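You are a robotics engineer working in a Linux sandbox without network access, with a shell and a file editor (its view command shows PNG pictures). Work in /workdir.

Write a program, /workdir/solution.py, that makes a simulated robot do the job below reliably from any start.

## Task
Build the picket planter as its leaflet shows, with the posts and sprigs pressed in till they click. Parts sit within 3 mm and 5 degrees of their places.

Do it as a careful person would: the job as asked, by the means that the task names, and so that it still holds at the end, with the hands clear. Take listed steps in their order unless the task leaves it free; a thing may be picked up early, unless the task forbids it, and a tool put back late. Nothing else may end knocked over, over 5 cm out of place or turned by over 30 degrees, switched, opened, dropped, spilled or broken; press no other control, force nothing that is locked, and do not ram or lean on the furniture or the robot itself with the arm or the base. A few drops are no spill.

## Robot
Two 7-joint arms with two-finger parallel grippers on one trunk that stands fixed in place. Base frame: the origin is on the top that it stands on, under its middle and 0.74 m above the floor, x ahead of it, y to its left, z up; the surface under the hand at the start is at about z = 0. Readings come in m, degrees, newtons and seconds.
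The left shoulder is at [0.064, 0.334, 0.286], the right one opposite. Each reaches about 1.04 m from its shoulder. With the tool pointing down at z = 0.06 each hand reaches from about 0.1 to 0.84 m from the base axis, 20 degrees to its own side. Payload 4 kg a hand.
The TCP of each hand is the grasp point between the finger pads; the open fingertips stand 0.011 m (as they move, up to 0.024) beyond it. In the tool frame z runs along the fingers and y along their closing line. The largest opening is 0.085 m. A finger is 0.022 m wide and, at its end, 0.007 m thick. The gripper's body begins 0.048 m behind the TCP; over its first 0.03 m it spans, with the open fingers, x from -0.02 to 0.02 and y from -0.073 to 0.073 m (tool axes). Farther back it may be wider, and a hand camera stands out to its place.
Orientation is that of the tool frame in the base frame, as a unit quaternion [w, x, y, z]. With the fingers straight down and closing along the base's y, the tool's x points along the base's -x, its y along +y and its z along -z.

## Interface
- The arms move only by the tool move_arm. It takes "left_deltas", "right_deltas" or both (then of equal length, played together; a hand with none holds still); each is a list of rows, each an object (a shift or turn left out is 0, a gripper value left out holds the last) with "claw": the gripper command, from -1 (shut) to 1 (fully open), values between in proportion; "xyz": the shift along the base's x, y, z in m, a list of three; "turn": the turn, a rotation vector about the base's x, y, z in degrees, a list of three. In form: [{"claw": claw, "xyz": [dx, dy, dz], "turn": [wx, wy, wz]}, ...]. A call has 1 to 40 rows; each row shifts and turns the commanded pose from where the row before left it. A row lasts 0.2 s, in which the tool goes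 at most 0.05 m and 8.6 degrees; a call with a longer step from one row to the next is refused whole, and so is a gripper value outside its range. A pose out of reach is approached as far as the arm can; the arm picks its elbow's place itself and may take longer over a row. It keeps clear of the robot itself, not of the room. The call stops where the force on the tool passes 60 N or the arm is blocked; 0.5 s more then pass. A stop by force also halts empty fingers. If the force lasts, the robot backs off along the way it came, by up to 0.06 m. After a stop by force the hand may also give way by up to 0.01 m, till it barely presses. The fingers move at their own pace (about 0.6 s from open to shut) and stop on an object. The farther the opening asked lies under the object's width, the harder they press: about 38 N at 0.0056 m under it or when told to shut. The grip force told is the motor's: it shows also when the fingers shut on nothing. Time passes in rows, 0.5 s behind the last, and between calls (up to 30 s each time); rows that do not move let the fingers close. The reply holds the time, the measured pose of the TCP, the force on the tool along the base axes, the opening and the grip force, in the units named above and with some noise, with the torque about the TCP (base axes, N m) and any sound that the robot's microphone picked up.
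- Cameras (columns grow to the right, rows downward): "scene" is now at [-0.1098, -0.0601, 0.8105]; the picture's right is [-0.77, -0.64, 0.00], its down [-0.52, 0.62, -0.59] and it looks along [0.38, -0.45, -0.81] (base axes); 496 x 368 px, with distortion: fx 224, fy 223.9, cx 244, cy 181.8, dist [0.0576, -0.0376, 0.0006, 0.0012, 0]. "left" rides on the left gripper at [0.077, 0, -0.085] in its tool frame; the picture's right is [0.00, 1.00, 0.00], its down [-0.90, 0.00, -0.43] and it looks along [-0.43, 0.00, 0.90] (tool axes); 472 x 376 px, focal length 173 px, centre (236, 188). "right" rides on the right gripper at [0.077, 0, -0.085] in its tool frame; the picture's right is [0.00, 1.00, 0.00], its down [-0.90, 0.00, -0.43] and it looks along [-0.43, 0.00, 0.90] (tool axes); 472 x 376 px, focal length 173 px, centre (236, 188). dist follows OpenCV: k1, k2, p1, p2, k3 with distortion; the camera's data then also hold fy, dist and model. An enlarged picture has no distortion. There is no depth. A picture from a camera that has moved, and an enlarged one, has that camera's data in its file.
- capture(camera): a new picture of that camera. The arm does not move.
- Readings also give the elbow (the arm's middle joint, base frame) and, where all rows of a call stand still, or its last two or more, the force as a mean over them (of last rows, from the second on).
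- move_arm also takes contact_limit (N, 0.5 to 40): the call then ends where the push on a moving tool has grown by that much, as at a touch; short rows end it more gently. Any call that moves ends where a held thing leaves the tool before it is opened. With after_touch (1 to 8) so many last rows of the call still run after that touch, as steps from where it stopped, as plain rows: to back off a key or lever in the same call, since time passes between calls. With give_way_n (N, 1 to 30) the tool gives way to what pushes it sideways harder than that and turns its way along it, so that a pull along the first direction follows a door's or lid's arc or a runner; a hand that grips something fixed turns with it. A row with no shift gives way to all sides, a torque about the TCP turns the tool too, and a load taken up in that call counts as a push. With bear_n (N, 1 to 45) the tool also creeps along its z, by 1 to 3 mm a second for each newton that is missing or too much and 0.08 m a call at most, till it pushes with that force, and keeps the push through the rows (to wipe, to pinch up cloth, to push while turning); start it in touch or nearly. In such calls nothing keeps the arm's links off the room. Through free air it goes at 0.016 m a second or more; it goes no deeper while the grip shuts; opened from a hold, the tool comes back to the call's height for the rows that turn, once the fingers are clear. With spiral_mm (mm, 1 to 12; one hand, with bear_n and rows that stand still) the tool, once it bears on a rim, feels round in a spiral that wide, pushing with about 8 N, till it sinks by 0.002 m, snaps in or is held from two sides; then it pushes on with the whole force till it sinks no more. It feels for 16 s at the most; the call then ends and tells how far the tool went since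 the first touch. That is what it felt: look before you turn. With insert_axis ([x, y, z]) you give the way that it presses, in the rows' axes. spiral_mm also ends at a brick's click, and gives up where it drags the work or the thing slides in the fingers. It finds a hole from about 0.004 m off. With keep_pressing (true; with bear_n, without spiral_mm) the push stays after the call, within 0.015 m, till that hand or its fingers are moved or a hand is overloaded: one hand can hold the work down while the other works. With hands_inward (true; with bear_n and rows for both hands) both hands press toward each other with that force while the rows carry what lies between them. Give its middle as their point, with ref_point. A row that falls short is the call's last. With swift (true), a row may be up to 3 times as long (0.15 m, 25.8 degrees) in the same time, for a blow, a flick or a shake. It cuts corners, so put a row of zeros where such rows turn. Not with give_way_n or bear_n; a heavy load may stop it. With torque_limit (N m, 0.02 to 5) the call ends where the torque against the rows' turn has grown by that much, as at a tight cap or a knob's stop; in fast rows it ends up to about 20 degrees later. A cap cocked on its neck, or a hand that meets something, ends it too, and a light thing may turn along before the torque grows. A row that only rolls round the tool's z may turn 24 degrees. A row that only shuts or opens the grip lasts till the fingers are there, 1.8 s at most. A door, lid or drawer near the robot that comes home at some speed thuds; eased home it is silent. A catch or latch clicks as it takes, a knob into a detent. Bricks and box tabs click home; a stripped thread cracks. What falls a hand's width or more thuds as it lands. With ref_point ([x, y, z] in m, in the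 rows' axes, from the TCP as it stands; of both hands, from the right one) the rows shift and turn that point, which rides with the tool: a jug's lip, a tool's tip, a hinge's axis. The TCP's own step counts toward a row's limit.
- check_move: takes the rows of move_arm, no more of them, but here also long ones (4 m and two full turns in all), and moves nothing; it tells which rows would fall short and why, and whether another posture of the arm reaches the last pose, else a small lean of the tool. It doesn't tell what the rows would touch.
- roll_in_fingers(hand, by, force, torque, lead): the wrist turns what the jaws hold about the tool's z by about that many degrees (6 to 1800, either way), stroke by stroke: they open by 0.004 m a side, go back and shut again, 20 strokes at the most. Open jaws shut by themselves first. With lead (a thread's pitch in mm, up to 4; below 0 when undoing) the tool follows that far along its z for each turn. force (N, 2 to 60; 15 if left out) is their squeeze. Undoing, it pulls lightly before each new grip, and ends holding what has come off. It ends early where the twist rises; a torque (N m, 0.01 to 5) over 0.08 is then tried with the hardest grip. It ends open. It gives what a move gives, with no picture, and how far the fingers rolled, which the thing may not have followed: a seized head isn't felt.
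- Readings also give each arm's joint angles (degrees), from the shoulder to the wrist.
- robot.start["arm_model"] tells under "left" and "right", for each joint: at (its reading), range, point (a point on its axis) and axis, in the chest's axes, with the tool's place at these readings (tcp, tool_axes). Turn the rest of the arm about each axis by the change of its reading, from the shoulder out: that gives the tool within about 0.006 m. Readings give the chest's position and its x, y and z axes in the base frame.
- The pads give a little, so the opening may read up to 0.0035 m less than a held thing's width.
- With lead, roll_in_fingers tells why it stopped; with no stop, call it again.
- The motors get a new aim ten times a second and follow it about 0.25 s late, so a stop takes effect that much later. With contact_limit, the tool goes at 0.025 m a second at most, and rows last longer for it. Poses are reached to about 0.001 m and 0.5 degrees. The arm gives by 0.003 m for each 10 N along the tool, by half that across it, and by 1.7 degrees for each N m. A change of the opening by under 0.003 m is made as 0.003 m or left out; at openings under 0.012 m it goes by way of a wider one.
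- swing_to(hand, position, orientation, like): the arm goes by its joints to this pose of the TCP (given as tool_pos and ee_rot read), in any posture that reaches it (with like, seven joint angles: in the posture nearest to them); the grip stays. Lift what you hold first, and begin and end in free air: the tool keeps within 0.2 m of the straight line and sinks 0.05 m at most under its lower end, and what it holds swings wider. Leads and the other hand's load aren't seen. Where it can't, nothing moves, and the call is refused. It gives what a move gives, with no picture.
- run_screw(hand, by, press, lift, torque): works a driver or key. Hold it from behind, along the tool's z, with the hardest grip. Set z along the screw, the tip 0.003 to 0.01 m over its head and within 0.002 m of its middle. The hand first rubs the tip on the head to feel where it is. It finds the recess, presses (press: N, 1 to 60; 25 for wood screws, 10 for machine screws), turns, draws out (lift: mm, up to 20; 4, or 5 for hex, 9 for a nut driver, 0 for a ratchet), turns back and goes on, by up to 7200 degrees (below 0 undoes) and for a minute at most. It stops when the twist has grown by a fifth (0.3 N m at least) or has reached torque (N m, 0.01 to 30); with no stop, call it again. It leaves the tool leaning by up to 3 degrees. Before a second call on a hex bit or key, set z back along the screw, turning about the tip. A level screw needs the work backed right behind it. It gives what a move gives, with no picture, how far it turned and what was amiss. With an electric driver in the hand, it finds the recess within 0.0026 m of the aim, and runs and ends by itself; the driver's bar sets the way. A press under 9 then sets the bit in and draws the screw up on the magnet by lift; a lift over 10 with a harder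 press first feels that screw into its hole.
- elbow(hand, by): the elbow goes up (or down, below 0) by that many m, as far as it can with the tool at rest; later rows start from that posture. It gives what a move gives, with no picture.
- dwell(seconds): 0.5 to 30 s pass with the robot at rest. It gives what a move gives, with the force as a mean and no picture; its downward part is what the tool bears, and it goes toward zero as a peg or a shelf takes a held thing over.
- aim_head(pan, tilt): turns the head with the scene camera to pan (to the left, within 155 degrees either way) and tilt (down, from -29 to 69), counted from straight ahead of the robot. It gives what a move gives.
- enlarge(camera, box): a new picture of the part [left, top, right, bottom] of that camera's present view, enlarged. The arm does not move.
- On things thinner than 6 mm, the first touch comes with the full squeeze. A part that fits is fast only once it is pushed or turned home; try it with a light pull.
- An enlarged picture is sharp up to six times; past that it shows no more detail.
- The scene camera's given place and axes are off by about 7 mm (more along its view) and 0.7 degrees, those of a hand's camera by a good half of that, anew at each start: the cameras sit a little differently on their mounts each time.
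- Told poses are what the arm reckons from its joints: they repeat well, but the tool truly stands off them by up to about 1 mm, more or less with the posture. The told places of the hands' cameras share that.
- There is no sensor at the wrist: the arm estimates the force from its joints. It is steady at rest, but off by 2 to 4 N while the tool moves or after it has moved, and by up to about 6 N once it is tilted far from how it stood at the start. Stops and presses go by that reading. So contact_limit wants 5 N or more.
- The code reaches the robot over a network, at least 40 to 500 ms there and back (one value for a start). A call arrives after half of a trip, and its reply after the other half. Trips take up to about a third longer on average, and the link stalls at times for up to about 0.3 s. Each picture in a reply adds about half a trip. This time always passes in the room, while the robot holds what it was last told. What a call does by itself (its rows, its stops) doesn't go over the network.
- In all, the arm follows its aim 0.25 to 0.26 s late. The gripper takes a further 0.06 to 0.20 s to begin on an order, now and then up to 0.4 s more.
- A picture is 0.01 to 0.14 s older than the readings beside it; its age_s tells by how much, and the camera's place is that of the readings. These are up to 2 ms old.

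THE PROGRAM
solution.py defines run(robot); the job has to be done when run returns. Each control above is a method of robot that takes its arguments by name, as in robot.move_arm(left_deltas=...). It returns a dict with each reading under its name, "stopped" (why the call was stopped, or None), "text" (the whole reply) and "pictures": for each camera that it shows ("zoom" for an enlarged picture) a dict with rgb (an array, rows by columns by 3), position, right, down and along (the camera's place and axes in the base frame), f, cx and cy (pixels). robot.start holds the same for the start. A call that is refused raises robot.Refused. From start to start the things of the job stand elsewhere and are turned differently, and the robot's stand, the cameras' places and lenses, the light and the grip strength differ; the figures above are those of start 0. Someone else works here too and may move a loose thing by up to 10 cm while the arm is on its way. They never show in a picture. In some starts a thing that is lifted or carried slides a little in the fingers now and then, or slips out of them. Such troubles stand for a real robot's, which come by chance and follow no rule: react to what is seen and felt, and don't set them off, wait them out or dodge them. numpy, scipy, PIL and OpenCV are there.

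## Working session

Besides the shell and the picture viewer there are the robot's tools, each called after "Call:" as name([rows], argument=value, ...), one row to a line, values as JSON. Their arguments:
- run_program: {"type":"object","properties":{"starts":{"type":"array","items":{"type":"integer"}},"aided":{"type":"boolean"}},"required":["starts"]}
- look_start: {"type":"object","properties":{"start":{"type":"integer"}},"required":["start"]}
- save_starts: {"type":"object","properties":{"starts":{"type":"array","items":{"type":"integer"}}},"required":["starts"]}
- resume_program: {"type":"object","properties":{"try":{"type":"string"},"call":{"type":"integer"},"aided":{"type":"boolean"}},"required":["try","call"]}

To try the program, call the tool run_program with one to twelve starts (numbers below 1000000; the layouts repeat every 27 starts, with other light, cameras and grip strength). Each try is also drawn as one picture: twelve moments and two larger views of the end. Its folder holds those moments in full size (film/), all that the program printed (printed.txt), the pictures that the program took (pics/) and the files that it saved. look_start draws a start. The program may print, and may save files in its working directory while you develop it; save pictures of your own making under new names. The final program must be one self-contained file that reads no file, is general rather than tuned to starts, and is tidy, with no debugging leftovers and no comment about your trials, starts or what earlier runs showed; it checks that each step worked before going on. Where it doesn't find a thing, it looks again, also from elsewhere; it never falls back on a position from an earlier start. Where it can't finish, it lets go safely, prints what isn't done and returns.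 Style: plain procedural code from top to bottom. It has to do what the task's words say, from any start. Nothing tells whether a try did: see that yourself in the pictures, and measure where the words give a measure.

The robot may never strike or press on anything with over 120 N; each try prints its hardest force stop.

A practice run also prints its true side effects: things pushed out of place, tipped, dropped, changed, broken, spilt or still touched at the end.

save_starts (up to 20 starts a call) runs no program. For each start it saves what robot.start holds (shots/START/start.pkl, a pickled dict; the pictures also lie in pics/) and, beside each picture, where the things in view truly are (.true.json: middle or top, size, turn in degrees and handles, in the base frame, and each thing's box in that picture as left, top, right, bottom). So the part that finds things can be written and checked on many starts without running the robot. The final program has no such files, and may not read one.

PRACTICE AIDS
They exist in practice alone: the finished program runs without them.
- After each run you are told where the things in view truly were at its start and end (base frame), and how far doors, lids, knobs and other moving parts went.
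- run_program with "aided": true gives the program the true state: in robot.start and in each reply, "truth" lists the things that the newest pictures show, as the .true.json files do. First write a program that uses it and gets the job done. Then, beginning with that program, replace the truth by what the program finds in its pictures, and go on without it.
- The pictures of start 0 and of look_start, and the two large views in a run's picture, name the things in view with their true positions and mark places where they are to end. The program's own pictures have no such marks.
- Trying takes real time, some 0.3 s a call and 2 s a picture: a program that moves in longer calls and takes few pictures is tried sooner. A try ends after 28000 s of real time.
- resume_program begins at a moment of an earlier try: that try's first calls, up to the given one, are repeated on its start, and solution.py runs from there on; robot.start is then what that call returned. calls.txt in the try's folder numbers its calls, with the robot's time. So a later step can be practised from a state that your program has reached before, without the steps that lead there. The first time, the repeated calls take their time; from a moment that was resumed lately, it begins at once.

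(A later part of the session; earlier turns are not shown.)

```bash
cd /workdir && cat parts/70_hold.py parts/72_take.py
```

```text
# ---------------------------------------------------------------- looking at what a hand holds

def holding_hand(job):
    return next((hand for hand in HANDS if job["held"][hand]), None)


def held_frame(job, hand):
    return tool_pose(job, hand) @ job["held"][hand]["grip"]


def extent(kind, frame):
    return carry(frame, MODELS[kind]["balls"][:, :3])


def following(kind, before, after):
    """The move that takes a part from one frame to another by the least turn that its symmetry allows."""
    if kind in SPRIG_LEAVES:
        return pose(after[:3, 3], axes_along(after[:3, 2], before[:3, 0])) @ inverse(before)
    return max(after @ turns_of(kind) @ inverse(before), key=np.trace)


def fit_held(job, hand, views, slack):
    """Fits the held part to the views. Mostly it can slide, and turn about the closing line. A sprig is a little squashed."""
    held, tool, frame = job["held"][hand], tool_pose(job, hand), held_frame(job, hand)
    pinch = carry(inverse(frame), carry(tool, (fingertip(held["grasp"]["width"]) - 0.01) * Z))
    basis = pose(carry(frame, pinch * [held["kind"] == "panel", 0, 1]), axes_along(frame[:3, 2], np.cross(tool[:3, 1], frame[:3, 2])))
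    across, squash = basis[:3, 1] @ frame[:3, :3], (held["kind"] in SPRIG_LEAVES) * SPRIG_GIVE / (opening(job, hand) + SPRIG_GIVE)
    frame, share = fit_part(views, held["kind"], frame @ pose(rot=np.eye(3) - squash * np.outer(across, across)),
                            slack * np.array([4, 3, 4, 3, 5, 3]), basis, int(600 * slack ** 2))
    return pose(frame[:3, 3], axes_along(frame[:3, 2], frame[:3, 0])), share


def has_lost(job, hand):
    return opening(job, hand) < 0.4 * job["held"][hand]["grasp"]["width"]


def check_hold(job, hand):
    if has_lost(job, hand):
        raise Trouble(f"the {job['held'][hand]['kind']} has slipped out")


def measure_grip(job, hand, views):
    """Works out from the views how the part sits in the fingers now."""
    check_hold(job, hand)
    frame, share = fit_held(job, hand, views, 1)
    if share < 0.6:
        far_frame, far_share = fit_held(job, hand, views, 3.5)
        if far_share > share + 0.1:
            frame, share = far_frame, far_share
    if share < GOOD_FIT:
        raise Trouble(f"the {job['held'][hand]['kind']} is not as it was in the fingers")
    job["held"][hand]["grip"] = inverse(tool_pose(job, hand)) @ frame
    return share


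def watch(job, hand, points, avoid=()):
    """Brings the other hand's camera to where it sees these points from the side that this hand's own camera can't judge."""
    side = unit(tool_pose(job, hand)[:3, 1] * [1, 1, 0])
    choices = outlooks(job, OTHER[hand], points, 0.27, toward=[0.7 * Z + side, 0.7 * Z - side], avoid=avoid)
    swing(job, OTHER[hand], [joints for _, joints in choices[:5]])


# ---------------------------------------------------------------- picking up, passing over and laying down

def refit(job, part, views, reach=10):
    """Fits a loose part to new views near where it was; gives the share of its edges that fit."""
    kind, frame = part["kind"], part["frame"]
    for view in views:
        view["hiders"] = placed_pieces(job["base"], planter_shape(job)["pieces"])
    if kind not in SPRIG_LEAVES:
        tip = 1.5 if "slot" in part else 4
        frame, share = fit_shape(MODELS[kind]["shape"], frame, views, (reach, reach, tip, tip, tip, reach * 0.6), pose(carry(frame, MODELS[kind]["middle"])))
    elif is_upright(part):
        frame, share = fit_sprig(views, kind, frame, (6, 6, 4, 3, 3))
    else:
        frame, share = fit_lying(views, kind, frame, reach)
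    if share > GOOD_FIT:
        part["frame"] = frame
    return share


def study(job, hand, part):
    """Looks closely at a part that lies, a little from its side; by this hand's camera if it can. Gives the view."""
    kind, middle = part["kind"], carry(part["frame"], MODELS[part["kind"]]["middle"])
    points, side = extent(kind, part["frame"]), axes_along(Z, part["frame"][:3, 2])[:, 1]
    side = side * np.sign(side @ ((0.3, job["edge"] + 0.6, 0) - middle))
    for camera in (hand, OTHER[hand]):
        park(job, OTHER[camera])
        choices = outlooks(job, camera, points, 0.22, toward=[Z + 0.55 * side], screens=obstacles(job, part)[1:])
        if choices:
            break
    swing(job, camera, [joints for _, joints in choices[:5]])
    view = close_up(job, camera, points, 0.04)
    if refit(job, part, [view], 14) < GOOD_FIT:
        raise Trouble(f"the {kind} is not where it was")
    return view


def reach_in(job, hand, tool):
    """Brings the open fingers round a part, gently."""
    travel(job, hand, backed(tool, 0.035))
    glide(job, hand, tool, 0.003, contact_limit=7)
    if np.linalg.norm(tool_pose(job, hand)[:3, 3] - tool[:3, 3]) > 0.004:
        glide(job, hand, backed(tool, 0.07))
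        raise Trouble("the fingers met something on their way to the part")


def take_hold(job, hand, kind, frame, grasp):
    set_fingers(job, hand, 0)
    if not 0.5 * grasp["width"] < opening(job, hand) < grasp["width"] + 0.005:
        set_fingers(job, hand, grasp["open"])
        glide(job, hand, backed(job["aim"][hand], 0.07))
        raise Trouble(f"the fingers did not shut on the {kind}")
    grip = inverse(tool_pose(job, hand)) @ frame
    job["held"][hand] = {"kind": kind, "grasp": grasp, "grip": shifted(grip, -carry(grip, grasp["pinch"]) * Y), "troubles": 0}


def let_go(job, hand, back=0.07):
    """Opens the fingers a little and draws them back along their length."""
    held, job["held"][hand] = job["held"][hand], None
    set_fingers(job, hand, held["grasp"]["open"] - 0.003)
    glide(job, hand, backed(job["aim"][hand], back), 0.015)


def line_up(job, option, views):
    """Brings the open hand before the part and looks at it again; gives the tool pose at which to grasp it."""
    hand, part = option["hand"], option["part"]
    park(job, OTHER[hand])
    set_fingers(job, hand, option["grasp"]["open"])
    go_to(job, hand, option["way"], obstacles(job, part, option["give"]) + other_arm(job, hand))
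    views.append(close_up(job, hand, extent(part["kind"], part["frame"]), 0.035))
    if refit(job, part, views, 8 if len(views) > 1 else 10) < GOOD_FIT or fit_share(part["kind"], part["frame"], views[-1]) < 0.75 * GOOD_FIT:
        raise Trouble(f"the {part['kind']} is not where it was")
    return following(part["kind"], option["frame"], part["frame"]) @ option["tool"]


def pick_up(job, option):
    part = option["part"]
    views = [] if is_upright(part) else [study(job, option["hand"], part)]
    for _ in range(3):
        if views:
            option = best_pick(job, part, option["ends"], (option["give"], option["give"] + 0.003)) or option
        hand, grasp = option["hand"], option["grasp"]
        job["failed"].append(option["tool"])
        tool = line_up(job, option, views)
        job["failed"].pop()
        if gaps(place_balls(tool, hand_balls(grasp["open"])), obstacles(job, part, option["give"] + 0.002)).min() > -0.0015:
            break
    job["failed"].append(tool)
    reach_in(job, hand, tool)
    take_hold(job, hand, part["kind"], part["frame"], grasp)
    job["loose"] = [other for other in job["loose"] if other is not part]
    travel(job, hand, shifted(tool, 0.02 * Z), 0.005)
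    travel(job, hand, shifted(tool, lift_for(part) * Z))
    check_hold(job, hand)
    job["failed"].pop()


def pass_over(job, giver, grasp):
    """The other hand takes the held part over, with this grasp."""
    taker, kind = OTHER[giver], job["held"][giver]["kind"]
    joints, planned, tool = plan_pass(job, giver, grasp)
    park(job, taker)
    swing(job, giver, [joints])
    before = held_frame(job, giver)
    tool = following(kind, planned, before) @ tool
    set_fingers(job, taker, grasp["open"])
    go_to(job, taker, [backed(tool, 0.08), tool])
    measure_grip(job, giver, [close_up(job, hand, extent(kind, before), 0.03) for hand in HANDS])
    frame = held_frame(job, giver)
    reach_in(job, taker, following(kind, before, frame) @ tool)
    take_hold(job, taker, kind, frame, grasp)
    let_go(job, giver)
    check_hold(job, taker)


def lay_down(job, hand):
    """Lays the held part on a free spot of the table."""
    kind, option = job["held"][hand]["kind"], rest_option(job, hand)
    if option is None:
        raise Trouble(f"there is no free spot for the {kind}")
    park(job, OTHER[hand])
    go_to(job, hand, option["way"])
    if not glide(job, hand, shifted(option["tool"], 0.02 * Z), 0.005, contact_limit=7)["stopped"]:
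        glide(job, hand, shifted(option["tool"], -0.003 * Z), 0.002, contact_limit=6)
    job["loose"].append({"kind": kind, "frame": held_frame(job, hand)})
    let_go(job, hand)
```

```bash
cd /workdir && cat parts/42_colour.py parts/44_fit.py parts/46_shapes.py
```

```text
# ---------------------------------------------------------------- finding things by colour
# Samples are rows of x, y, z (in a thing's own frame), colour and weight.

LEAF, FRUIT, WHITE, STEM, FOAM, WOOD, NO_STEM, NO_WHITE, HOLLOW = range(9)
WOOD_TINT = (0.23, 0.34)


def ramp(values, start, end):
    return np.clip((values - start) / (end - start), 0, 1)


def colour_masks(view):
    """For each colour, how much each pixel is like it. The table's wood tells the camera's colour cast."""
    if "colours" not in view:
        red, green, bright = tints(view["rgb"], 0.7)
        wood = is_wood(view["rgb"])
        if wood.mean() > 0.1:
            red = red - np.clip(np.median(red[wood]) - WOOD_TINT[0], -0.1, 0.1)
            green = green - np.clip(np.median(green[wood]) - WOOD_TINT[1], -0.1, 0.1)
        stem = ramp(red, 0.13, 0.06) * ramp(red, -0.16, -0.1) * ramp(green, 0.1, 0.19)
        white = ramp(np.abs(red + 0.01), 0.12, 0.08) * ramp(np.abs(green), 0.22, 0.14) * ramp(bright, 3.7, 4.1)
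        view["colours"] = np.float32([
            ramp(green - red, 0.6, 0.9) * ramp(red, -0.12, -0.22),
            ramp(red, 0.36, 0.48) * ramp(red + green, 0.9, 1.2),
            white,
            stem,
            ramp(red, -0.08, -0.13) * ramp(green, 0.03, 0.1) * ramp(green - red, 0.9, 0.65),
            ramp(red, 0.06, 0.13) * ramp(red, 0.48, 0.38) * ramp(green, 0.06, 0.16),
            1 - stem,
            1 - white,
            ramp(cv2.GaussianBlur(bright, (0, 0), 7) - bright, 0.3, 0.7)])
    return view["colours"]


def colour_votes(views, points, colours):
    """How well the points show their colours, as a mean over the views that see them; 0.3 where none does."""
    total, count = 0.09, 0.3
    for view in views:
        rows, columns, seen = lookup(view, points)
        total, count = total + seen * colour_masks(view)[colours, rows, columns], count + seen
    return total / count


def samples_of(colour, weight, points):
    return np.column_stack([points, np.full(len(points), colour), np.full(len(points), weight / len(points))])


def colour_scores(views, frames, samples):
    points = samples[:, :3] @ np.swapaxes(frames[..., :3, :3], -1, -2) + frames[..., None, :3, 3]
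    return colour_votes(views, points, samples[:, 3].astype(int)) @ samples[:, 4] / samples[:, 4].sum()


def varied(basis, frame, steps):
    """The frame, moved by rows of shifts (m) and turns (rad) in the basis's axes."""
    moves = np.tile(np.eye(4), (len(steps), 1, 1))
    moves[:, :3, 3], moves[:, :3, :3] = steps[:, :3], Rotation.from_rotvec(steps[:, 3:]).as_matrix()
    return basis @ moves @ inverse(basis) @ frame


def in_steps(spread):
    """Three shifts (mm) and three turns (degrees) as metres and radians."""
    return np.maximum(np.multiply(spread, [1e-3] * 3 + [np.pi / 180] * 3), 1e-6)


def climb(score, frame, spread, pivot=(0, 0, 0), tries=250):
    """The frame with the best score near the given one, by ever finer random trials, and that score."""
    rng = np.random.default_rng(2)
    for shrink in (1, 0.7, 0.45, 0.3, 0.2, 0.12):
        steps = np.vstack([np.zeros(6), rng.uniform(-1, 1, (tries, 6)) * in_steps(spread) * shrink])
        frames = varied(frame @ pose(pivot), frame, steps)
        scores = score(frames)
        frame = frames[scores.argmax()]
    return frame, scores.max()


def peaks(grid, values, least, apart, count):
    """The places of the highest values on a grid, at some distance from each other."""
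    places, values = grid[values > least], values[values > least]
    found = []
    while len(values) and len(found) < count:
        found.append(places[values.argmax()])
        far = np.linalg.norm(places - found[-1], axis=1) > apart
        places, values = places[far], values[far]
    return found

# ---------------------------------------------------------------- fitting shapes to pictures
# A shape has convex "pieces" (plane equations), sharp "edges" (points with their directions) and "turned" profiles.

DIRECTIONS = 8
GOOD_FIT = 0.33


def planes_of(corners):
    equations = ConvexHull(corners).equations
    return equations[np.unique(equations.round(6), axis=0, return_index=True)[1]]


def corners_of(low, high):
    return np.array(list(itertools.product(*zip(low, high))))


def line_points(start, end, spacing=0.001):
    count = max(1, int(np.linalg.norm(np.subtract(end, start)) / spacing))
    shares = (np.arange(count)[:, None] + 0.5) / count
    return np.hstack([start + shares * np.subtract(end, start), np.tile(unit(np.subtract(end, start)), (count, 1))])


def circle_points(centre, radius, count=24):
    angles = np.arange(count) * 2 * np.pi / count
    out = np.column_stack([np.cos(angles), np.sin(angles), 0 * angles])
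    return np.hstack([centre + radius * out, np.cross(Z, out)])


def depth_in(points, pieces):
    """How deep the points lie in the nearest piece; below zero outside all of them."""
    return np.max([-(points @ planes[:, :3].T + planes[:, 3]).max(-1) for planes in pieces], 0)


def faceted_shape(corner_sets, marks=()):
    """A shape made of convex pieces, with the creases of their union and any further marks as its edges."""
    pieces, edges = [planes_of(corners) for corners in corner_sets], []
    for corners, planes in zip(corner_sets, pieces):
        on_plane = np.abs(corners @ planes[:, :3].T + planes[:, 3]) < 1e-6
        for a, b in itertools.combinations(range(len(corners)), 2):
            if (on_plane[a] & on_plane[b]).sum() >= 2:
                edges.append(line_points(corners[a], corners[b]))
    edges = np.vstack(edges)
    across = unit(np.cross(edges[:, 3:], [0.31, 0.53, 0.79]))
    angles = np.arange(16)[:, None, None] * np.pi / 8
    around = edges[:, :3] + 2e-4 * (np.cos(angles) * across + np.sin(angles) * np.cross(edges[:, 3:], across))
    filled = (depth_in(around, pieces) > -1e-7).sum(0)
    return {"pieces": pieces, "edges": np.vstack([edges[(filled != 8) & (filled < 16)], *marks]), "turned": []}


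def limb_points(profile, eye):
    """Where a turned surface (rows of radius and height) ends against its background, as seen from the eye."""
    angles = np.arange(72)[:, None] * np.pi / 36
    slope = unit(np.gradient(profile, axis=0))
    flat = np.ones_like(angles)
    points = np.stack([profile[:, 0] * np.cos(angles), profile[:, 0] * np.sin(angles), profile[:, 1] * flat], -1)
    normals = np.stack([slope[:, 1] * np.cos(angles), slope[:, 1] * np.sin(angles), -slope[:, 0] * flat], -1)
    skin = np.concatenate([points, normals, ((points - eye) * normals).sum(-1, keepdims=True)], -1)
    limbs = []
    for a, b in ((skin, np.roll(skin, 1, 0)), (skin[:, 1:], skin[:, :-1])):
        crossing = a[..., 6] * b[..., 6] < 0
        a, b = a[crossing], b[crossing]
        limbs.append(a + (b - a) * (a[:, 6] / (a[:, 6] - b[:, 6]))[:, None])
    limbs = np.vstack(limbs)
    return np.hstack([limbs[:, :3], unit(np.cross(limbs[:, 3:6], limbs[:, :3] - eye))])


def hidden_by(points, eye, pieces):
    """Whether any of the convex pieces lies between the points and the eye."""
    hidden = np.zeros(len(points), bool)
    for planes in pieces:
        height, rate = points @ planes[:, :3].T + planes[:, 3] + 1e-4, (eye - points) @ planes[:, :3].T
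        crossing = -height / np.where(np.abs(rate) < 1e-12, 1e-12, rate)
        enter, leave = np.where(rate < 0, crossing, 0).max(1), np.where(rate >= 0, crossing, 1).min(1)
        hidden |= np.maximum(enter, 0) < np.minimum(leave, 1)
    return hidden


def placed_pieces(frame, pieces):
    return [planes @ inverse(frame) for planes in pieces]


def visible_edges(shape, frame, view, hiders=(), spacing=4):
    """The shape's edge points (in its own frame) that the view shows, thinned out evenly."""
    eye = carry(inverse(frame), view["frame"][:3, 3])
    edges = np.vstack([shape["edges"]] + [limb_points(profile, eye) for profile in shape["turned"]])
    edges = edges[np.abs((unit(edges[:, :3] - eye) * edges[:, 3:]).sum(1)) < 0.985]
    edges = edges[lookup(view, carry(frame, edges[:, :3]))[2]]
    edges = edges[~hidden_by(edges[:, :3], eye, shape["pieces"])]
    edges = edges[~hidden_by(carry(frame, edges[:, :3]), view["frame"][:3, 3], list(hiders) + view.get("hiders", []))]
    pixels, normals = edge_pixels(view, frame, edges)
    cells = np.column_stack([pixels // spacing, direction_bins(normals) // 2])
    return edges[np.unique(cells, axis=0, return_index=True)[1]]


def edge_pixels(view, frames, edges):
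    """Pixel places and normals of edge points, for one frame or a stack of them."""
    seen = inverse(view["frame"]) @ frames
    rot = np.swapaxes(seen[..., :3, :3], -1, -2)
    points, ways = edges[:, :3] @ rot + seen[..., None, :3, 3], edges[:, 3:] @ rot
    flat = points[..., :2] / np.maximum(points[..., 2:], 1e-3)
    along = unit(ways[..., :2] - flat * ways[..., 2:])
    return view["f"] * flat + [view["cx"], view["cy"]], along[..., ::-1] * [1, -1]


def direction_bins(normals):
    return np.round(np.arctan2(normals[..., 1], normals[..., 0]) * DIRECTIONS / np.pi).astype(int) % DIRECTIONS


def find_edges(view):
    """Adds to a view its colour slopes and, for each direction, the distance to the nearest edge that runs so."""
    if "slopes" in view:
        return
    image = cv2.GaussianBlur(np.sqrt(view["rgb"].astype(np.float32) + 8) * 20, (0, 0), 1.0)
    gx, gy = cv2.Sobel(image, -1, 1, 0, scale=1 / 8), cv2.Sobel(image, -1, 0, 1, scale=1 / 8)
    tensor = cv2.GaussianBlur(np.dstack([(gx * gx).mean(2), (gx * gy).mean(2), (gy * gy).mean(2)]), (0, 0), 0.6)
    xx, xy, yy = np.moveaxis(tensor, -1, 0)
    strength, angle = np.sqrt(np.hypot(xx - yy, 2 * xy)), 0.5 * np.arctan2(2 * xy, xx - yy)
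    pixels = np.dstack(np.meshgrid(np.arange(image.shape[1]), np.arange(image.shape[0])))
    normals = np.dstack([np.cos(angle), np.sin(angle)])
    view["faint"] = max(1.6, 3.0 * float(np.median(strength)))
    crest = strength > np.maximum(np.maximum(sample(strength, pixels + normals), sample(strength, pixels - normals)), view["faint"])
    view["slopes"], view["edge_distance"] = (gx, gy), np.stack([
        cv2.distanceTransform(np.uint8(~(crest & (np.abs(np.sin(angle - k * np.pi / DIRECTIONS)) < 0.3))), cv2.DIST_L2, 3)
        for k in range(DIRECTIONS)])


def edge_scores(view, frames, edges, slack):
    """For each frame, how many of the edge points lie within about `slack` (m) of a like edge in the picture."""
    pixels, normals = edge_pixels(view, frames, edges)
    inside = in_picture(view, pixels, 0)
    columns, rows = np.moveaxis(np.where(inside[..., None], pixels + 0.5, 0).astype(int), -1, 0)
    distance = view["edge_distance"][direction_bins(normals), rows, columns]
    depth = np.linalg.norm(carry(frames[0], edges[:, :3].mean(0)) - view["frame"][:3, 3])
    return np.where(inside, np.exp(-0.5 * (distance / max(0.9, slack * view["f"] / depth)) ** 2), 0.2).sum(-1)


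def match_edges(view, frame, edges, reach):
    """Looks across each edge for its like in the picture: gives the pixels, the normals and which were found."""
    pixels, normals = edge_pixels(view, frame, edges)
    steps = np.arange(-np.ceil(reach) - 1, np.ceil(reach) + 2)
    spots = pixels[:, None, None] + steps[:, None, None] * normals[:, None, None] \
        + np.array([-1.5, 0, 1.5])[:, None] * (normals[:, ::-1] * [1, -1])[:, None, None]
    gx, gy = (sample(slope, spots).mean(2) for slope in view["slopes"])
    across = np.sqrt(((gx * normals[:, :1, None] + gy * normals[:, 1:, None]) ** 2).mean(-1))
    total = np.sqrt((gx ** 2 + gy ** 2).mean(-1))
    before, here, after = across[:, :-2], across[:, 1:-1], across[:, 2:]
    crest = (here > before) & (here >= after) & (here > 0.8 * view["faint"]) & (here > 0.88 * total[:, 1:-1])
    offsets = steps[1:-1] + 0.5 * (before - after) / np.minimum(before + after - 2 * here, -1e-6)
    worth = crest * np.sqrt(np.minimum(here, 12)) * np.exp(-(np.where(crest, offsets, 0) / reach) ** 2)
    best = np.arange(len(edges)), worth.argmax(1)
    found = worth[best] > 0
    return pixels + np.where(found, offsets[best], 0)[:, None] * normals, normals, found


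def polish(shape, frame, views, spread, basis, step, hiders):
    """Pulls the shape's edges onto the pictures' edges; gives the step from the frame and the share of edges that fit."""
    for reach in (4, 3, 2, 1.5, 1.5):
        frames = varied(basis, frame, step + np.vstack([np.zeros(6), 1e-5 * np.eye(6)]))
        if reach in (4, 2):
            edge_sets = [visible_edges(shape, frames[0], view, hiders) for view in views]
        rows, misses, total = [np.empty((0, 6))], [np.empty(0)], sum(len(edges) for edges in edge_sets)
        for view, edges in zip(views, edge_sets):
            if len(edges):
                targets, normals, found = match_edges(view, frames[0], edges, reach)
                miss = ((edge_pixels(view, frames, edges)[0] - targets) * normals).sum(-1)[:, found]
                rows.append((miss[1:] - miss[0]).T / 1e-5)
                misses.append(miss[0])
        rows, misses = np.vstack(rows) * spread, np.concatenate(misses)
        change = np.zeros(6)
        for _ in range(4):
            weighted = rows.T * (0.15 / (1 + ((misses + rows @ change) / (0.3 * reach)) ** 2))
            change = -np.linalg.solve(weighted @ rows + 3 * np.eye(6), weighted @ misses + 3 * step / spread)
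        step = step + change * spread
    return step, (np.abs(misses + rows @ change) < 1.0).sum() / max(total, 30)


def fit_shape(shape, frame, views, spread, basis=None, hiders=(), tries=1500):
    """The pose near `frame` at which the shape best fits the views, and the share of its edges that fit there.

    `spread` bounds the search: three shifts (mm) and three turns (degrees) in the basis, by default the frame itself."""
    basis = frame if basis is None else basis
    spread = in_steps(spread)
    rng = np.random.default_rng(1)
    for view in views:
        find_edges(view)
    seen = [(view, visible_edges(shape, frame, view, hiders, 7)) for view in views]
    seen = [(view, edges[rng.permutation(len(edges))[:160]]) for view, edges in seen if len(edges)]
    if not seen:
        return frame, 0.0
    points = carry(inverse(basis) @ frame, np.vstack([edges[:, :3] for _, edges in seen]))
    scale = spread * [1, 1, 1, *(np.linalg.norm(np.cross(axis, points), axis=1).mean() for axis in (X, Y, Z))]
    slack = max(scale.max() / 6, 0.0006)
    steps = np.vstack([np.zeros(6), rng.uniform(-1, 1, (tries, 6)) * spread])
    for shrink, kept in ((1, 40), (0.6, 20), (0.35, 10), (0.2, 4)):
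        frames = varied(basis, frame, steps)
        order = np.argsort(-sum(edge_scores(view, frames, edges, slack * shrink) for view, edges in seen))
        best = []
        for k in order[:30 * kept]:
            if len(best) < kept and all(np.abs((steps[k] - other) / spread * scale).max() > max(slack * shrink, 0.001) for other in best):
                best.append(steps[k])
        jitter = np.minimum(slack * shrink / scale, 0.4) * spread
        steps = np.vstack([best, np.repeat(best, 700 // len(best), 0) + rng.normal(size=(700 // len(best) * len(best), 6)) * jitter])
        steps = np.clip(steps, -1.2 * spread, 1.2 * spread)
    step, share = max((polish(shape, frame, views, spread, basis, step, hiders) for step in best), key=lambda fit: fit[1])
    return varied(basis, frame, step[None])[0], share



# ---------------------------------------------------------------- the kit
# Each part's frame has its origin at the foot and z along its length; the base's x runs through two ring holes.

PLATE_TOP, FOAM_TOP, CORNER, RING = 0.0185, 0.052, 0.072, 0.054
HOLES = [np.zeros(3)] + [RING * turn(Z, a) @ X for a in range(0, 360, 60)]
POST_PEG, SPRIG_PEG = 0.014, 0.021
SPRIG_LEAVES = {"tall": 0.107, "blossom": 0.079, "short": 0.069}
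HEAD = 0.076
SPRIG_GIVE = 0.0014


def square(half, z, x=0.0, y=0.0):
    return np.array([(x + a * half, y + b * half, z) for a, b in ((-1, -1), (1, -1), (1, 1), (-1, 1))])


def outline(corners):
    return np.vstack([line_points(a, b) for a, b in zip(corners, np.roll(corners, 1, 0))])


def base_shape():
    marks = [circle_points(hole + FOAM_TOP * Z, 0.00465) for hole in HOLES]
    marks += [outline(square(0.005, PLATE_TOP, x, y)) for x, y, _ in square(CORNER, 0)]
    foam = np.vstack([square(0.0619, 0.0202), square(0.0619, FOAM_TOP - 0.0007), square(0.0612, FOAM_TOP)])
    return faceted_shape([corners_of((-0.084, -0.084, 0.0012), (0.084, 0.084, PLATE_TOP)), foam], marks)


def post_shape():
    rib = np.vstack([corners_of((0.0031, 0.0031, POST_PEG), (0.009, 0.009, 0.0932)), square(0.00177, 0.0972, 0.00723, 0.00723)])
    core = np.vstack([square(0.00455, POST_PEG), square(0.00455, 0.0971), [[0, 0, 0.1042]]])
    peg = np.vstack([square(0.0035, 0), square(0.005, 0.0015), square(0.005, POST_PEG)])
    return faceted_shape([core, peg] + [rib @ turn(Z, a) for a in range(0, 360, 90)])


def panel_shape():
    pieces = [corners_of((-length, -thickness, low), (length, thickness, high))
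              for low, high in ((0.003, 0.0204), (0.051, 0.0685)) for length, thickness in ((0.062, 0.004), (0.0665, 0.0023))]
    for x in (-0.04, 0, 0.04):
        pieces.append(np.vstack([corners_of((x - 0.0125, -0.0023, 0), (x + 0.0125, 0.0023, 0.0865)),
                                 [[x, -0.0023, 0.098], [x, 0.0023, 0.098]]]))
    return faceted_shape(pieces)


def drum(rows, sides=10):
    return np.vstack([circle_points(z * Z, radius, sides)[:, :3] for radius, z in rows])


def profile_through(corners):
    return [line_points((*a, 0), (*b, 0), 0.0006)[:, :2] for a, b in zip(corners, corners[1:]) if a[1] != b[1]]


def dome(radius, height, middle, lowest):
    angles = np.radians(np.arange(lowest, 90, 3))
    return np.column_stack([radius * np.cos(angles), middle + height * np.sin(angles)])


def bell_rim(height):
    angles = np.radians(np.arange(0, 360, 3))
    radii = 0.01456 + 0.00275 * np.cos(5 * angles)
    points = np.column_stack([radii * np.cos(angles), radii * np.sin(angles), np.full(len(angles), height)])
    return np.hstack([points, unit(np.roll(points, -1, 0) - np.roll(points, 1, 0))])


def sprig_shape(kind):
    leaves, head = SPRIG_LEAVES[kind], SPRIG_LEAVES[kind] + HEAD
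    stem = [(0.0011, 0), (0.0026, 0.003), (0.0026, SPRIG_PEG), (0.0068, SPRIG_PEG), (0.0068, 0.0255), (0.0032, 0.0305), (0.0028, leaves)]
    edges = [circle_points(z * Z, radius, 36) for radius, z in (stem[0], stem[3])]
    solid = [stem[:3], stem[3:6], stem[5:], [(0.003, leaves), (0.017, leaves + 0.022), (0.021, leaves + 0.055)]]
    if kind == "blossom":
        cup = [(0.0046, head - 0.0125), (0.0082, head - 0.009), (0.0104, head - 0.004)]
        crown = [np.vstack(profile_through(cup)), dome(0.0089, 0.0061, head + 0.0031, -9)]
        edges.append(bell_rim(head + 0.0102))
        solid += [cup + [(0.0105, head + 0.002)], [(0.013, head + 0.001), (0.013, head + 0.002)]]
    else:
        crown = [dome(0.0158, 0.014, head, -78)]
        solid.append(crown[0][::4])
    return {"pieces": [planes_of(drum(np.multiply(rows, [0.92, 1]))) for rows in solid], "edges": np.vstack(edges),
            "turned": profile_through(stem) + crown}


def along_z(heights, radius=0.0):
    """Points on the z axis at these heights, or four around it at each."""
    return np.array([turn(Z, a) @ [radius, 0, z] for z in heights for a in range(0, 360 if radius else 1, 90)])


def sprig_model(kind):
    leaves, head = SPRIG_LEAVES[kind], SPRIG_LEAVES[kind] + HEAD
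    samples = [samples_of(STEM, 1.2, along_z(np.linspace(0.004, leaves - 0.005, 12))),
               samples_of(STEM, 0.3, along_z([0.024], 0.0035)), samples_of(NO_STEM, 0.15, along_z([-0.007, -0.012])),
               samples_of(LEAF, 0.6, along_z(leaves + np.array([0.01, 0.02, 0.03]))),
               samples_of(LEAF, 0.6, along_z(leaves + np.array([0.028, 0.043]), 0.011)),
               samples_of(WHITE if kind == "blossom" else FRUIT, 1.2, np.vstack([along_z([head + 0.002], 0.009), along_z([head + 0.008])]))]
    balls = [ball_row(0.004 * Z, leaves * Z, 0.0045, 11), ball_row(0.024 * Z, 0.024 * Z, 0.007, 1)] \
        + [ball_row((leaves + z) * Z, (leaves + z) * Z, r, 1) for z, r in ((0.014, 0.012), (0.031, 0.02), (0.047, 0.024), (HEAD, 0.016))]
    balls = np.vstack(balls)
    solids = [rod(0.002 * Z, leaves * Z, 0.003)] + [box(pose(b[:3]), (0, 0, 0), b[3]) for b in balls[-5:]]
    return {"shape": sprig_shape(kind), "samples": np.vstack(samples), "balls": balls, "solids": solids,
            "turns": range(0, 360, 15), "middle": (leaves + 0.035) * Z, "top": head + (0.01 if kind == "blossom" else 0.014)}


def post_model():
    return {"shape": post_shape(), "samples": samples_of(WHITE, 1, along_z(np.linspace(0.03, 0.095, 5), 0.004)),
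            "balls": np.vstack([ball_row(0.024 * Z, 0.092 * Z, 0.0115, 7), ball_row(0.005 * Z, 0.01 * Z, 0.005, 2)]),
            "solids": [slab((-0.009, -0.009, POST_PEG), (0.009, 0.009, 0.1)), rod(0.005 * Z, 0.1 * Z, 0.004)],
            "turns": range(0, 360, 90), "middle": 0.055 * Z, "top": 0.1042,
            "lying": np.vstack([samples_of(WHITE, 1, along_z(np.linspace(0.006, 0.094, 12))),
                                samples_of(NO_WHITE, 0.7, [(x, 0, z) for x in (-0.018, 0.018) for z in (0.02, 0.05, 0.08)]
                                           + [(0, 0, -0.008), (0, 0, 0.11), (-0.011, 0, 0.004), (0.011, 0, 0.004)])])}


def panel_model():
    spots = [(x, 0, z) for x in (-0.04, 0, 0.04) for z in (0.035, 0.06, 0.08, 0.092)] + [(x, 0, 0.06) for x in (-0.06, -0.02, 0.02, 0.06)]
    balls = [ball_row((-0.06, 0, z), (0.06, 0, z), 0.007, 7) for z in (0.007, 0.033, 0.061)] + [ball_row((-0.042, 0, 0.088), (0.042, 0, 0.088), 0.009, 5)]
    return {"shape": panel_shape(), "samples": samples_of(WHITE, 1, spots), "balls": np.vstack(balls),
            "solids": [slab((-0.0665, -0.004, 0), (0.0665, 0.004, 0.0685)), slab((-0.0525, -0.0023, 0), (0.0525, 0.0023, 0.095))],
            "turns": (0, 180), "middle": 0.05 * Z, "top": 0.098,
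            "lying": np.vstack([samples_of(WHITE, 1, spots + [(x, 0, 0.012) for x in np.linspace(-0.06, 0.06, 7)]),
                                samples_of(NO_WHITE, 0.7, [(x, 0, z) for x in (-0.061, -0.02, 0.02, 0.061) for z in (0.036, 0.078, 0.092)]
                                           + [(x, 0, -0.007) for x in (-0.04, 0, 0.04)])])}


def base_model():
    foam = np.vstack([square(half, FOAM_TOP) @ turn(Z, a) for half, a in ((0.018, 0), (0.056, 0), (0.022, 45))])
    rim = np.vstack([outline(square(0.079, PLATE_TOP))[::26, :3]])
    return {"shape": base_shape(), "samples": np.vstack([samples_of(FOAM, 1, foam), samples_of(WHITE, 1, rim)]),
            "solids": [slab((-0.084, -0.084, 0), (0.084, 0.084, PLATE_TOP)), slab((-0.062, -0.062, 0), (0.062, 0.062, FOAM_TOP))]}


def rack_model():
    board = [(x, y, 0.004) for x in (-0.078, -0.025, 0.025, 0.075, 0.12) for y in (-0.076, 0.076)]
    return {"shape": faceted_shape([corners_of((-0.125, -0.082, 0), (0.125, 0.082, 0.004)), corners_of((-0.125, -0.082, 0), (-0.085, 0.082, 0.02))]),
            "samples": samples_of(WOOD, 3, board + [(x, 0, 0.004) for x in (-0.025, 0.025, 0.075)]),
            "solids": [slab((-0.125, -0.082, 0), (0.125, 0.082, 0.004)), slab((-0.125, -0.082, 0), (-0.085, 0.082, 0.02))]
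            + [slab((x - 0.014, -0.06, 0), (x + 0.014, 0.06, 0.018)) for x in (-0.05, 0, 0.05, 0.1)]}


def holder_model():
    holes = np.array([(0.035 * k, 0.035 - 0.07 * (k % 2), 0.028) for k in range(-3, 4)])
    low, high = (-0.125, -0.06, 0), (0.125, 0.06, 0.028)
    return {"shape": faceted_shape([corners_of(low, high)], [circle_points(hole, 0.0042) for hole in holes]), "solids": [slab(low, high)],
            "samples": np.vstack([samples_of(HOLLOW, 1, holes), samples_of(WOOD, 0.4, holes * [1, -1, 1])])}


def leaflet_model():
    face = [(z * 0.36, y, z) for z in (0.004, 0.012) for y in np.linspace(-0.2, 0.2, 9)]
    sides = [(z * 0.36, y, z) for z in (0.01, 0.03, 0.05) for y in (-0.205, 0.205)]
    table = [(x, y, 0) for x in (-0.004, -0.015) for y in np.linspace(-0.2, 0.2, 9)] + [(0.01, y, 0) for y in (-0.23, -0.216, 0.216, 0.23)]
    return {"samples": np.vstack([samples_of(WHITE, 1, face + sides), samples_of(WOOD, 1, table)]),
            "solids": [box(turned(Y, 19) @ pose((0.05, 0, 0.155)), (0.052, 0.215, 0.16)), slab((0.1, -0.215, 0), (0.3, 0.215, 0.29))]}


SLOTS = [("post", pose((-0.105, y, 0.006))) for y in (-0.063, -0.021, 0.021, 0.063)] \
    + [("panel", pose((x, 0, 0.004), turn(Z, 90))) for x in (-0.05, 0, 0.05, 0.1)]
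PLACES = [("post", pose(corner)) for corner in square(CORNER, PLATE_TOP - POST_PEG)] \
    + [("panel", turned(Z, a) @ pose((0, CORNER, PLATE_TOP))) for a in range(0, 360, 90)] \
    + [(kind, pose(HOLES[k] + (FOAM_TOP - SPRIG_PEG) * Z)) for kind, holes in (("tall", [0]), ("blossom", [1, 4]), ("short", [2, 3, 5, 6])) for k in holes]
MODELS = {"base": base_model(), "rack": rack_model(), "holder": holder_model(), "leaflet": leaflet_model(),
          "post": post_model(), "panel": panel_model(), **{kind: sprig_model(kind) for kind in SPRIG_LEAVES}}
```

```bash
cd /workdir && cat parts/50_room.py parts/52_find.py
```

```text
# ---------------------------------------------------------------- the room

POLE = [rod((0.0, 0, 0.06), (-0.14, 0, 0.78), 0.028), rod((-0.125, -0.02, 0.81), (-0.125, -0.02, 0.81), 0.11),
        slab((-0.08, -0.03, 0), (0.088, 0.03, 0.068)), rod((0, 0, 0), (0, 0, 0.01), 0.048)]
WALL_GAP = 0.012
PARKED = {"left": np.array([0.0, -28, 0, 75, 0, 85, 100]), "right": np.array([0.0, -28, 0, 75, 0, 85, -100])}


def table_grid(xs, ys, height=0.0):
    return np.stack([*np.meshgrid(xs, ys, indexing="ij"), np.full((len(xs), len(ys)), height)], -1)


def is_wood(rgb):
    red, green, _ = tints(rgb)
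    return (red > 0.11) & (red < 0.6) & (green > 0.17) & (red + green > 0.38)


def table_edge(view):
    """The y of the table's right edge, beside which the wall stands."""
    xs, ys = np.arange(-0.1, 0.72, 0.005), np.arange(0.0, -1.3, -0.005)
    wood = ndimage.binary_opening(is_wood(sample(view["rgb"], project(view, table_grid(xs, ys)))), np.ones((3, 3)))
    columns = np.flatnonzero(wood.sum(0) > 8)
    return ys[columns.max()] if len(columns) > 30 else None


def obstacles(job, spared=None, give=0.0):
    """The table, then everything else but the arms, what they hold and the spared part. Lying sprigs count as thinner by `give`."""
    solids = [slab((-1, -2, -1), (2, 2, 0)), slab((-2, -3, -1), (2, job["edge"] - WALL_GAP, 2)), slab((job["far"] + WALL_GAP, -2, -1), (2, 2, 2))] + POLE
    if job["leaflet"] is None:
        return solids + [slab((-0.1, -2, 0), (2, 2, 0.225)), slab((0.57, -2, 0), (2, 2, 0.3))]
    solids += [slab((0.05, job["border"], 0), (2, 2, 0.11)), slab((0.05, job["border"] + 0.12, 0), (2, 2, 0.18)),
               box(pose((0.52, job["leaflet"][1, 3] + 1.3, 0), turn(Y, 19)) @ pose((0.1, 0, 0.16)), (0.1, 1, 0.2))]
    for name in ("base", "rack", "holder", "leaflet"):
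        if job[name] is not None:
            solids += placed_solids(job[name], MODELS[name]["solids"])
    for part in job["loose"] + built_parts(job):
        if part is not spared:
            soft = give * (part["kind"] in SPRIG_LEAVES and not is_upright(part))
            solids += [(frame, half, radius - soft) for frame, half, radius in part_solids(part)]
    return solids


def keep_out(job):
    """The room that the finished planter takes."""
    return box(job["base"], (0.095, 0.095, 0.25))


def built_parts(job):
    return [{"kind": PLACES[k][0], "frame": job["base"] @ PLACES[k][1]} for k in job["built"]]


def park(job, hand):
    if np.abs(joint_angles(job, hand) - PARKED[hand])[:6].max() > 5:
        swing(job, hand, [np.append(PARKED[hand][:6], np.clip(joint_angles(job, hand)[6], -150, 150))])



def joined_shape(name, parts):
    """A thing with the parts that stand in it (kinds and frames in its own frame) as one shape."""
    pieces, edges = list(MODELS[name]["shape"]["pieces"]), [MODELS[name]["shape"]["edges"]]
    for kind, frame in parts:
        shape = MODELS[kind]["shape"]
        pieces += placed_pieces(frame, shape["pieces"])
        if kind not in SPRIG_LEAVES:
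            edges.append(np.hstack([carry(frame, shape["edges"][:, :3]), shape["edges"][:, 3:] @ frame[:3, :3].T]))
    return {"pieces": pieces, "edges": np.vstack(edges), "turned": []}


def planter_shape(job):
    return joined_shape("base", [PLACES[place] for place in job["built"]])


def work_grid(job, step, height):
    return table_grid(np.arange(-0.1, 0.66, step), np.arange(job["edge"] - 0.02, job["edge"] + 0.82, step), height)


def best_frames(views, frames, samples, count):
    scores = np.concatenate([colour_scores(views, chunk, samples) for chunk in np.array_split(frames, len(frames) // 2000 + 1)])
    return frames[np.argsort(-scores)[:count]]


def flat_frames(places, yaws):
    return np.array([pose(place, rot) for rot in spin_matrices(Z, np.radians(yaws)) for place in places])


def find_base(job, views):
    """The base's frame, or None."""
    grid, base = work_grid(job, 0.005, FOAM_TOP), MODELS["base"]
    foam = ndimage.uniform_filter(colour_votes(views, grid, FOAM), 21)
    fits = []
    for place in peaks(grid, foam, 0.4, 0.1, 2):
        frame = best_frames(views, flat_frames([place * [1, 1, 0]], range(0, 90, 5)), base["samples"], 1)[0]
        frame, _ = climb(lambda frames: colour_scores(views, frames, base["samples"]), frame, (20, 20, 0, 0, 0, 12))
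        near = sorted(views, key=lambda view: -colour_scores([view], frame, base["samples"]))[:3]
        fits += [fit_shape(base["shape"], frame @ turned(Z, a), near, (8, 8, 3, 0, 0, 4)) for a in (0, 90)]
    frame, share = max(fits, key=lambda fit: fit[1], default=(None, 0))
    return levelled(frame) if share > 0.25 else None


def levelled(frame, height=0.0):
    return pose([*frame[:2, 3], height], turn(Z, heading(frame[:3, 0])))


def pose_error(frame, other):
    """Shift (m) and turn (rad) from one frame to another, in the first one's axes."""
    between = inverse(frame) @ other
    return np.concatenate([between[:3, 3], Rotation.from_matrix(between[:3, :3]).as_rotvec()])


def calibrate(job, views):
    """Works out from views of the base how the hands' cameras truly sit, and where the base is; tells whether the views agree."""
    sightings = []
    for view in views:
        frame, _ = fit_shape(MODELS["base"]["shape"], job["base"], [view], (14, 14, 14, 1, 1, 3))
        frame, share = fit_shape(MODELS["base"]["shape"], frame, [view], (3, 3, 3, 1.5, 1.5, 1), tries=100)
        if share > 0.5:
            sightings.append((view, inverse(view["frame"]) @ frame))

    def unpack(values):
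        mounts = {hand: nudged(np.eye(4), values[3 + 6 * k:9 + 6 * k]) for k, hand in enumerate(HANDS)}
        return nudged(job["base"], np.array([values[0], values[1], 0, 0, 0, values[2]])), mounts

    def misses(values):
        base, mounts = unpack(values)
        errors = [pose_error(base, view["told"] @ mounts[view["camera"]] @ seen) / in_steps((0.5, 0.5, 0.5, 0.2, 0.2, 0.15))
                  for view, seen in sightings]
        return np.concatenate(errors + [values[3:] / np.tile(in_steps((3, 3, 3, 0.4, 0.4, 0.4)), 2)])

    solution = least_squares(misses, np.zeros(15), x_scale=1e-3)
    if np.abs(solution.fun).max() > 6 or any(sum(view["camera"] == hand for view, _ in sightings) < 2 for hand in HANDS):
        return False
    job["base"], mounts = unpack(solution.x)
    job["mount_error"].update(mounts)
    return True


def find_table(job, views):
    """The table's right and far edges; a wall stands just beyond each."""
    xs, ys = np.arange(0.0, 0.9, 0.002), np.arange(job["edge"] - 0.1, job["edge"] + 0.35, 0.002)
    wood = ndimage.binary_opening(colour_votes(views, table_grid(xs, ys), WOOD) > 0.7, np.ones((5, 5)))
    return ys[wood.sum(0) > 25].min(), xs[wood.sum(1) > 25].max()


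def best_fit(views, frames, samples, spread, starts=4):
    """The best of these frames by colour, refined, and its score."""
    return max((climb(lambda tried: colour_scores(views, tried, samples), frame, spread) for frame in best_frames(views, frames, samples, starts)),
               key=lambda fit: fit[1])


def find_leaflet(job, views):
    places = table_grid(np.arange(0.45, job["far"], 0.01), job["edge"] + np.arange(0.2, 0.7, 0.02)).reshape(-1, 3)
    frame, score = best_fit(views, flat_frames(places, range(-16, 17, 4)), MODELS["leaflet"]["samples"], (8, 20, 0, 0, 0, 3), 2)
    return frame if score > 0.6 else None


def find_holder(job, views):
    grid, holder = work_grid(job, 0.002, 0.028), MODELS["holder"]
    holes = peaks(grid, colour_votes(views, grid, HOLLOW) * ndimage.uniform_filter(colour_votes(views, grid, WOOD), 15) ** 3, 0.25, 0.02, 14)
    if not holes:
        return None
    frames = np.concatenate([flat_frames(holes, range(0, 360, 2)) @ pose(-hole) for hole in holder["samples"][:7, :3]])
    frame, share = max((fit_shape(holder["shape"], frame, views, (4, 4, 0, 0, 0, 2), tries=200) for frame in best_frames(views, frames, holder["samples"], 6)),
                       key=lambda fit: fit[1])
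    return frame if share > 0.3 else None


def placed_samples(frame, samples):
    return np.column_stack([carry(frame, samples[:, :3]), samples[:, 3:]])


def find_rack(job, views, slots):
    """The rack's frame, found by the parts in these of its slots, or None."""
    samples = np.vstack([MODELS["rack"]["samples"]] + [placed_samples(slot, MODELS[kind]["samples"])[::2] * [1, 1, 1, 1, 2] for kind, slot in slots])
    grid = work_grid(job, 0.003, 0.07)
    white = colour_votes(views, grid, WHITE) ** 2
    slender = (white - ndimage.grey_opening(white, 12)) * (np.linalg.norm(grid - job["base"][:3, 3], axis=-1) > 0.14)
    around = table_grid(np.arange(-0.07, 0.071, 0.01), np.arange(-0.07, 0.071, 0.01)).reshape(-1, 3)
    places = peaks(grid, ndimage.uniform_filter(slender, 55), 0, 0.15, 2)
    frames = np.concatenate([flat_frames(around + place * [1, 1, 0], range(0, 360, 6)) for place in places])
    frame, score = best_fit(views, frames, samples, (10, 10, 0, 0, 0, 6), 8)
    return frame if score > 0.65 else None


def sunk(kind, frames):
    """How far a part would reach below the table top in each of these frames."""
    balls = place_balls(frames, MODELS[kind]["balls"])
    return np.maximum(0, (0.7 * balls[..., 3] - balls[..., 2]).max(-1))


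def without(views, kind, frame):
    """The views with this part blanked out."""
    balls = place_balls(frame, MODELS[kind]["balls"] * [1, 1, 1, 1.1])
    for view in views:
        colour_masks(view)
    return [dict(view, free_range=np.where(free_range(view, balls) < 9, 0, view["free_range"])) for view in views]


def lying_score(views, kind, frames, known=()):
    """How well the colours show a sprig in these frames, less for reaching into the table or into known solids."""
    inside = gaps(place_balls(frames, MODELS[kind]["balls"][::3] * [1, 1, 1, 0.3]), known, 0.0).min(-1)
    return colour_scores(views, frames, MODELS[kind]["samples"]) - 25 * sunk(kind, frames) + 25 * inside


def lying_sprig(views, kind, place, known):
    """The best frame by colour for a sprig that lies with its leaves near this place."""
    middle = MODELS[kind]["middle"]
    ways = [turn(Z, a) @ turn(Y, tilt) for tilt in (70, 82, 91, 103) for a in range(0, 360, 7)]
    frames = np.array([pose(place, way) @ pose(shift * Z - middle) for way in ways for shift in (-0.012, 0, 0.012)])
    frame = frames[lying_score(views, kind, frames, known).argmax()]
    for spread in ((12, 12, 10, 10, 10, 0), (4, 4, 4, 3, 3, 0)):
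        frame, _ = climb(lambda tried: lying_score(views, kind, tried, known), frame, spread, middle, 120)
    return frame


def standing_score(views, kind, frame):
    """How well the views show a sprig standing there; from above, its stem is hidden."""
    head = SPRIG_LEAVES[kind] + HEAD
    crown = samples_of(WHITE, 1, along_z([head + 0.008], 0.0125)) if kind == "blossom" else samples_of(FRUIT, 1, along_z([head], 0.009))
    leaves = samples_of(LEAF, 1, along_z(SPRIG_LEAVES[kind] + np.array([0.025, 0.04]), 0.014))
    return min(colour_scores(views, frame, crown), colour_scores(views, frame, leaves) + 0.25)


def leafy_places(job, views, count):
    grid = np.stack([work_grid(job, 0.006, height) for height in np.arange(0.02, 0.085, 0.008)], 2)
    leafy = ndimage.uniform_filter(colour_votes(views, grid, LEAF), (4, 4, 1)) - grid[..., 2]
    places, leafy = grid[leafy > 0.45], leafy[leafy > 0.45]
    outside = gaps(np.column_stack([places, 0 * leafy]), placed_solids(job["leaflet"], MODELS["leaflet"]["solids"])) > 0
    return peaks(places[outside], leafy[outside], 0.45, 0.028, count)


def find_sprigs(job, views, wanted):
    """The sprigs of the wanted kinds that the views show, as (kind, frame)."""
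    found, wanted = [], list(wanted)
    holes = [] if job["holder"] is None else carry(job["holder"], MODELS["holder"]["samples"][:7, :3])
    guesses = [(kind, pose(hole - SPRIG_PEG * Z)) for hole in holes for kind in set(wanted)]
    while guesses and wanted:
        kind, frame = max((guess for guess in guesses if guess[0] in wanted), key=lambda guess: standing_score(views, *guess))
        if standing_score(views, kind, frame) < 0.66:
            break
        found.append((kind, frame))
        wanted.remove(kind)
        views = without(views, kind, frame)
    lying, left_over, known = [], views, obstacles(job)[1:]
    for _ in range(3):
        if len(lying) == len(wanted):
            break
        guesses = [(kind, lying_sprig(left_over, kind, place, known)) for place in leafy_places(job, left_over, 2 * (len(wanted) - len(lying)))
                   for kind in set(wanted)]
        for least in (0.8, 0.7, 0.6, 0.5):
            count = len(lying)
            while True:
                heads = [kind == "blossom" for kind, _ in lying]
                open_guesses = [guess for guess in guesses if heads.count(guess[0] == "blossom") < sum((kind == "blossom") == (guess[0] == "blossom") for kind in wanted)]
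                best = max(open_guesses, key=lambda guess: lying_score(left_over, *guess, known), default=None)
                if best is None or lying_score(left_over, *best, known) < least:
                    break
                lying.append(best)
                left_over = without(left_over, *best)
            if len(lying) > count:
                break
    return found + sort_by_length(views, lying, wanted)


def fit_part(views, kind, frame, spread, basis, tries=500):
    """Like fit_shape; the basis's z runs along the part. A blossom's five lobes are tried all round."""
    if kind != "blossom":
        return fit_shape(MODELS[kind]["shape"], frame, views, (*spread[:5], 0 if kind in SPRIG_LEAVES else spread[5]), basis, tries=tries)
    return max((fit_shape(MODELS[kind]["shape"], frame @ turned(Z, spin), views, (*spread[:5], 13), basis, tries=tries) for spin in (0, -24, 24)),
               key=lambda fit: fit[1])


def fit_share(kind, frame, view):
    """The share of a part's edges that one view shows where this frame has them."""
    return fit_shape(MODELS[kind]["shape"], frame, [view], (1, 1, 1, 0.5, 0.5, 0.5), frame @ pose(MODELS[kind]["middle"]), tries=30)[1]


def fit_sprig(views, kind, frame, spread=(5, 5, 5, 2, 2)):
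    return fit_part(views, kind, frame, spread, frame @ pose(MODELS[kind]["middle"]))


def fit_lying(views, kind, frame, reach):
    """Fits a lying sprig, both from its frame and from where the colours put it. One view doesn't tell its height."""
    stereo = len(views) > 1
    level = pose(frame[:3, 3], axes_along(frame[:3, 2], Z))
    by_colour, _ = climb(lambda tried: lying_score(views, kind, tried), level, (reach * stereo, reach, reach, reach, reach * stereo / 2, 0), MODELS[kind]["middle"])
    fit = max((fit_sprig(views, kind, start, (5, 5, 4, 3, 3)) for start in (frame, following(kind, frame, by_colour) @ frame)), key=lambda fit: fit[1])
    return max(fit, fit_sprig(views, kind, fit[0], (6, 6, 4, 4, 4)), key=lambda fit: fit[1])


def as_other_kind(kind, frame, other):
    return frame @ pose((SPRIG_LEAVES[kind] - SPRIG_LEAVES[other]) * Z)


def sort_by_length(views, sprigs, wanted):
    """Fits the sprigs' outlines, and tells the tall one from the short ones."""
    fits = []
    for kind, frame in sprigs:
        fits.append({})
        for other in ["blossom"] if kind == "blossom" else sorted(set(wanted) - {"blossom"}):
            fitted, share = fit_lying(views, other, as_other_kind(kind, frame, other), 6)
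            fits[-1][other] = fitted, share + lying_score(views, other, fitted)
    leads = [fit["tall"][1] - fit.get("short", (0, 0))[1] if "tall" in fit else -9 for fit in fits]
    all_there = sum("tall" in fit for fit in fits) > wanted.count("short")
    tall = int(np.argmax(leads)) if fits and (max(leads) > 0 or all_there) else None
    kinds = ["tall" if k == tall else "blossom" if "blossom" in fit else "short" for k, fit in enumerate(fits)]
    return [(kind, fit[kind][0]) for kind, fit in zip(kinds, fits)]


def lying_white_part(job, views, kind, known):
    """The frame of a post or panel that lies somewhere apart from the known solids, or None."""
    model = MODELS[kind]

    def score(frames):
        balls = place_balls(frames, model["balls"][::3] * [1, 1, 1, 0.5])
        return colour_scores(views, frames, model["lying"]) + 20 * np.minimum(gaps(balls, known, 0.001).min(-1), 0)

    grid = np.stack([work_grid(job, 0.005, height) for height in (0.007, 0.025, 0.045, 0.065)], 2)
    white = ndimage.uniform_filter(colour_votes(views, grid, WHITE), (3, 3, 1)) - grid[..., 2]
    places, white = grid[white > 0.55], white[white > 0.55]
    apart = gaps(np.column_stack([places, 0 * white]), known) > 0
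    ways = [turn(Z, a) @ turn(X, 90 + tilt) @ turn(Z, roll) for a in range(0, 360, 12) for tilt in (-50, -25, 0, 25) for roll in (-30, 0, 30)]
    guesses = []
    for place in peaks(places[apart], white[apart], 0.55, 0.035, 16):
        frames = np.array([pose(place, way) @ pose(shift * Z - model["middle"]) for way in ways for shift in (-0.025, 0, 0.025)])
        guesses.append(climb(score, frames[score(frames).argmax()], (22, 8, 15, 12, 15, 15), model["middle"], 150))
    fits = []
    for frame, _ in sorted(guesses, key=lambda guess: -guess[1])[:3]:
        frame, _ = climb(score, frame, (8, 8, 8, 8, 8, 15), model["middle"])
        spread = (4, 4, 5, 5, 3, 10 if kind == "panel" else 45)
        frame, share = fit_shape(model["shape"], frame, views, spread, frame @ pose(model["middle"]))
        fits.append((share + score(frame), frame))
    worth, frame = max(fits, key=lambda fit: fit[0], default=(0, None))
    return frame if worth > 1.0 else None
```

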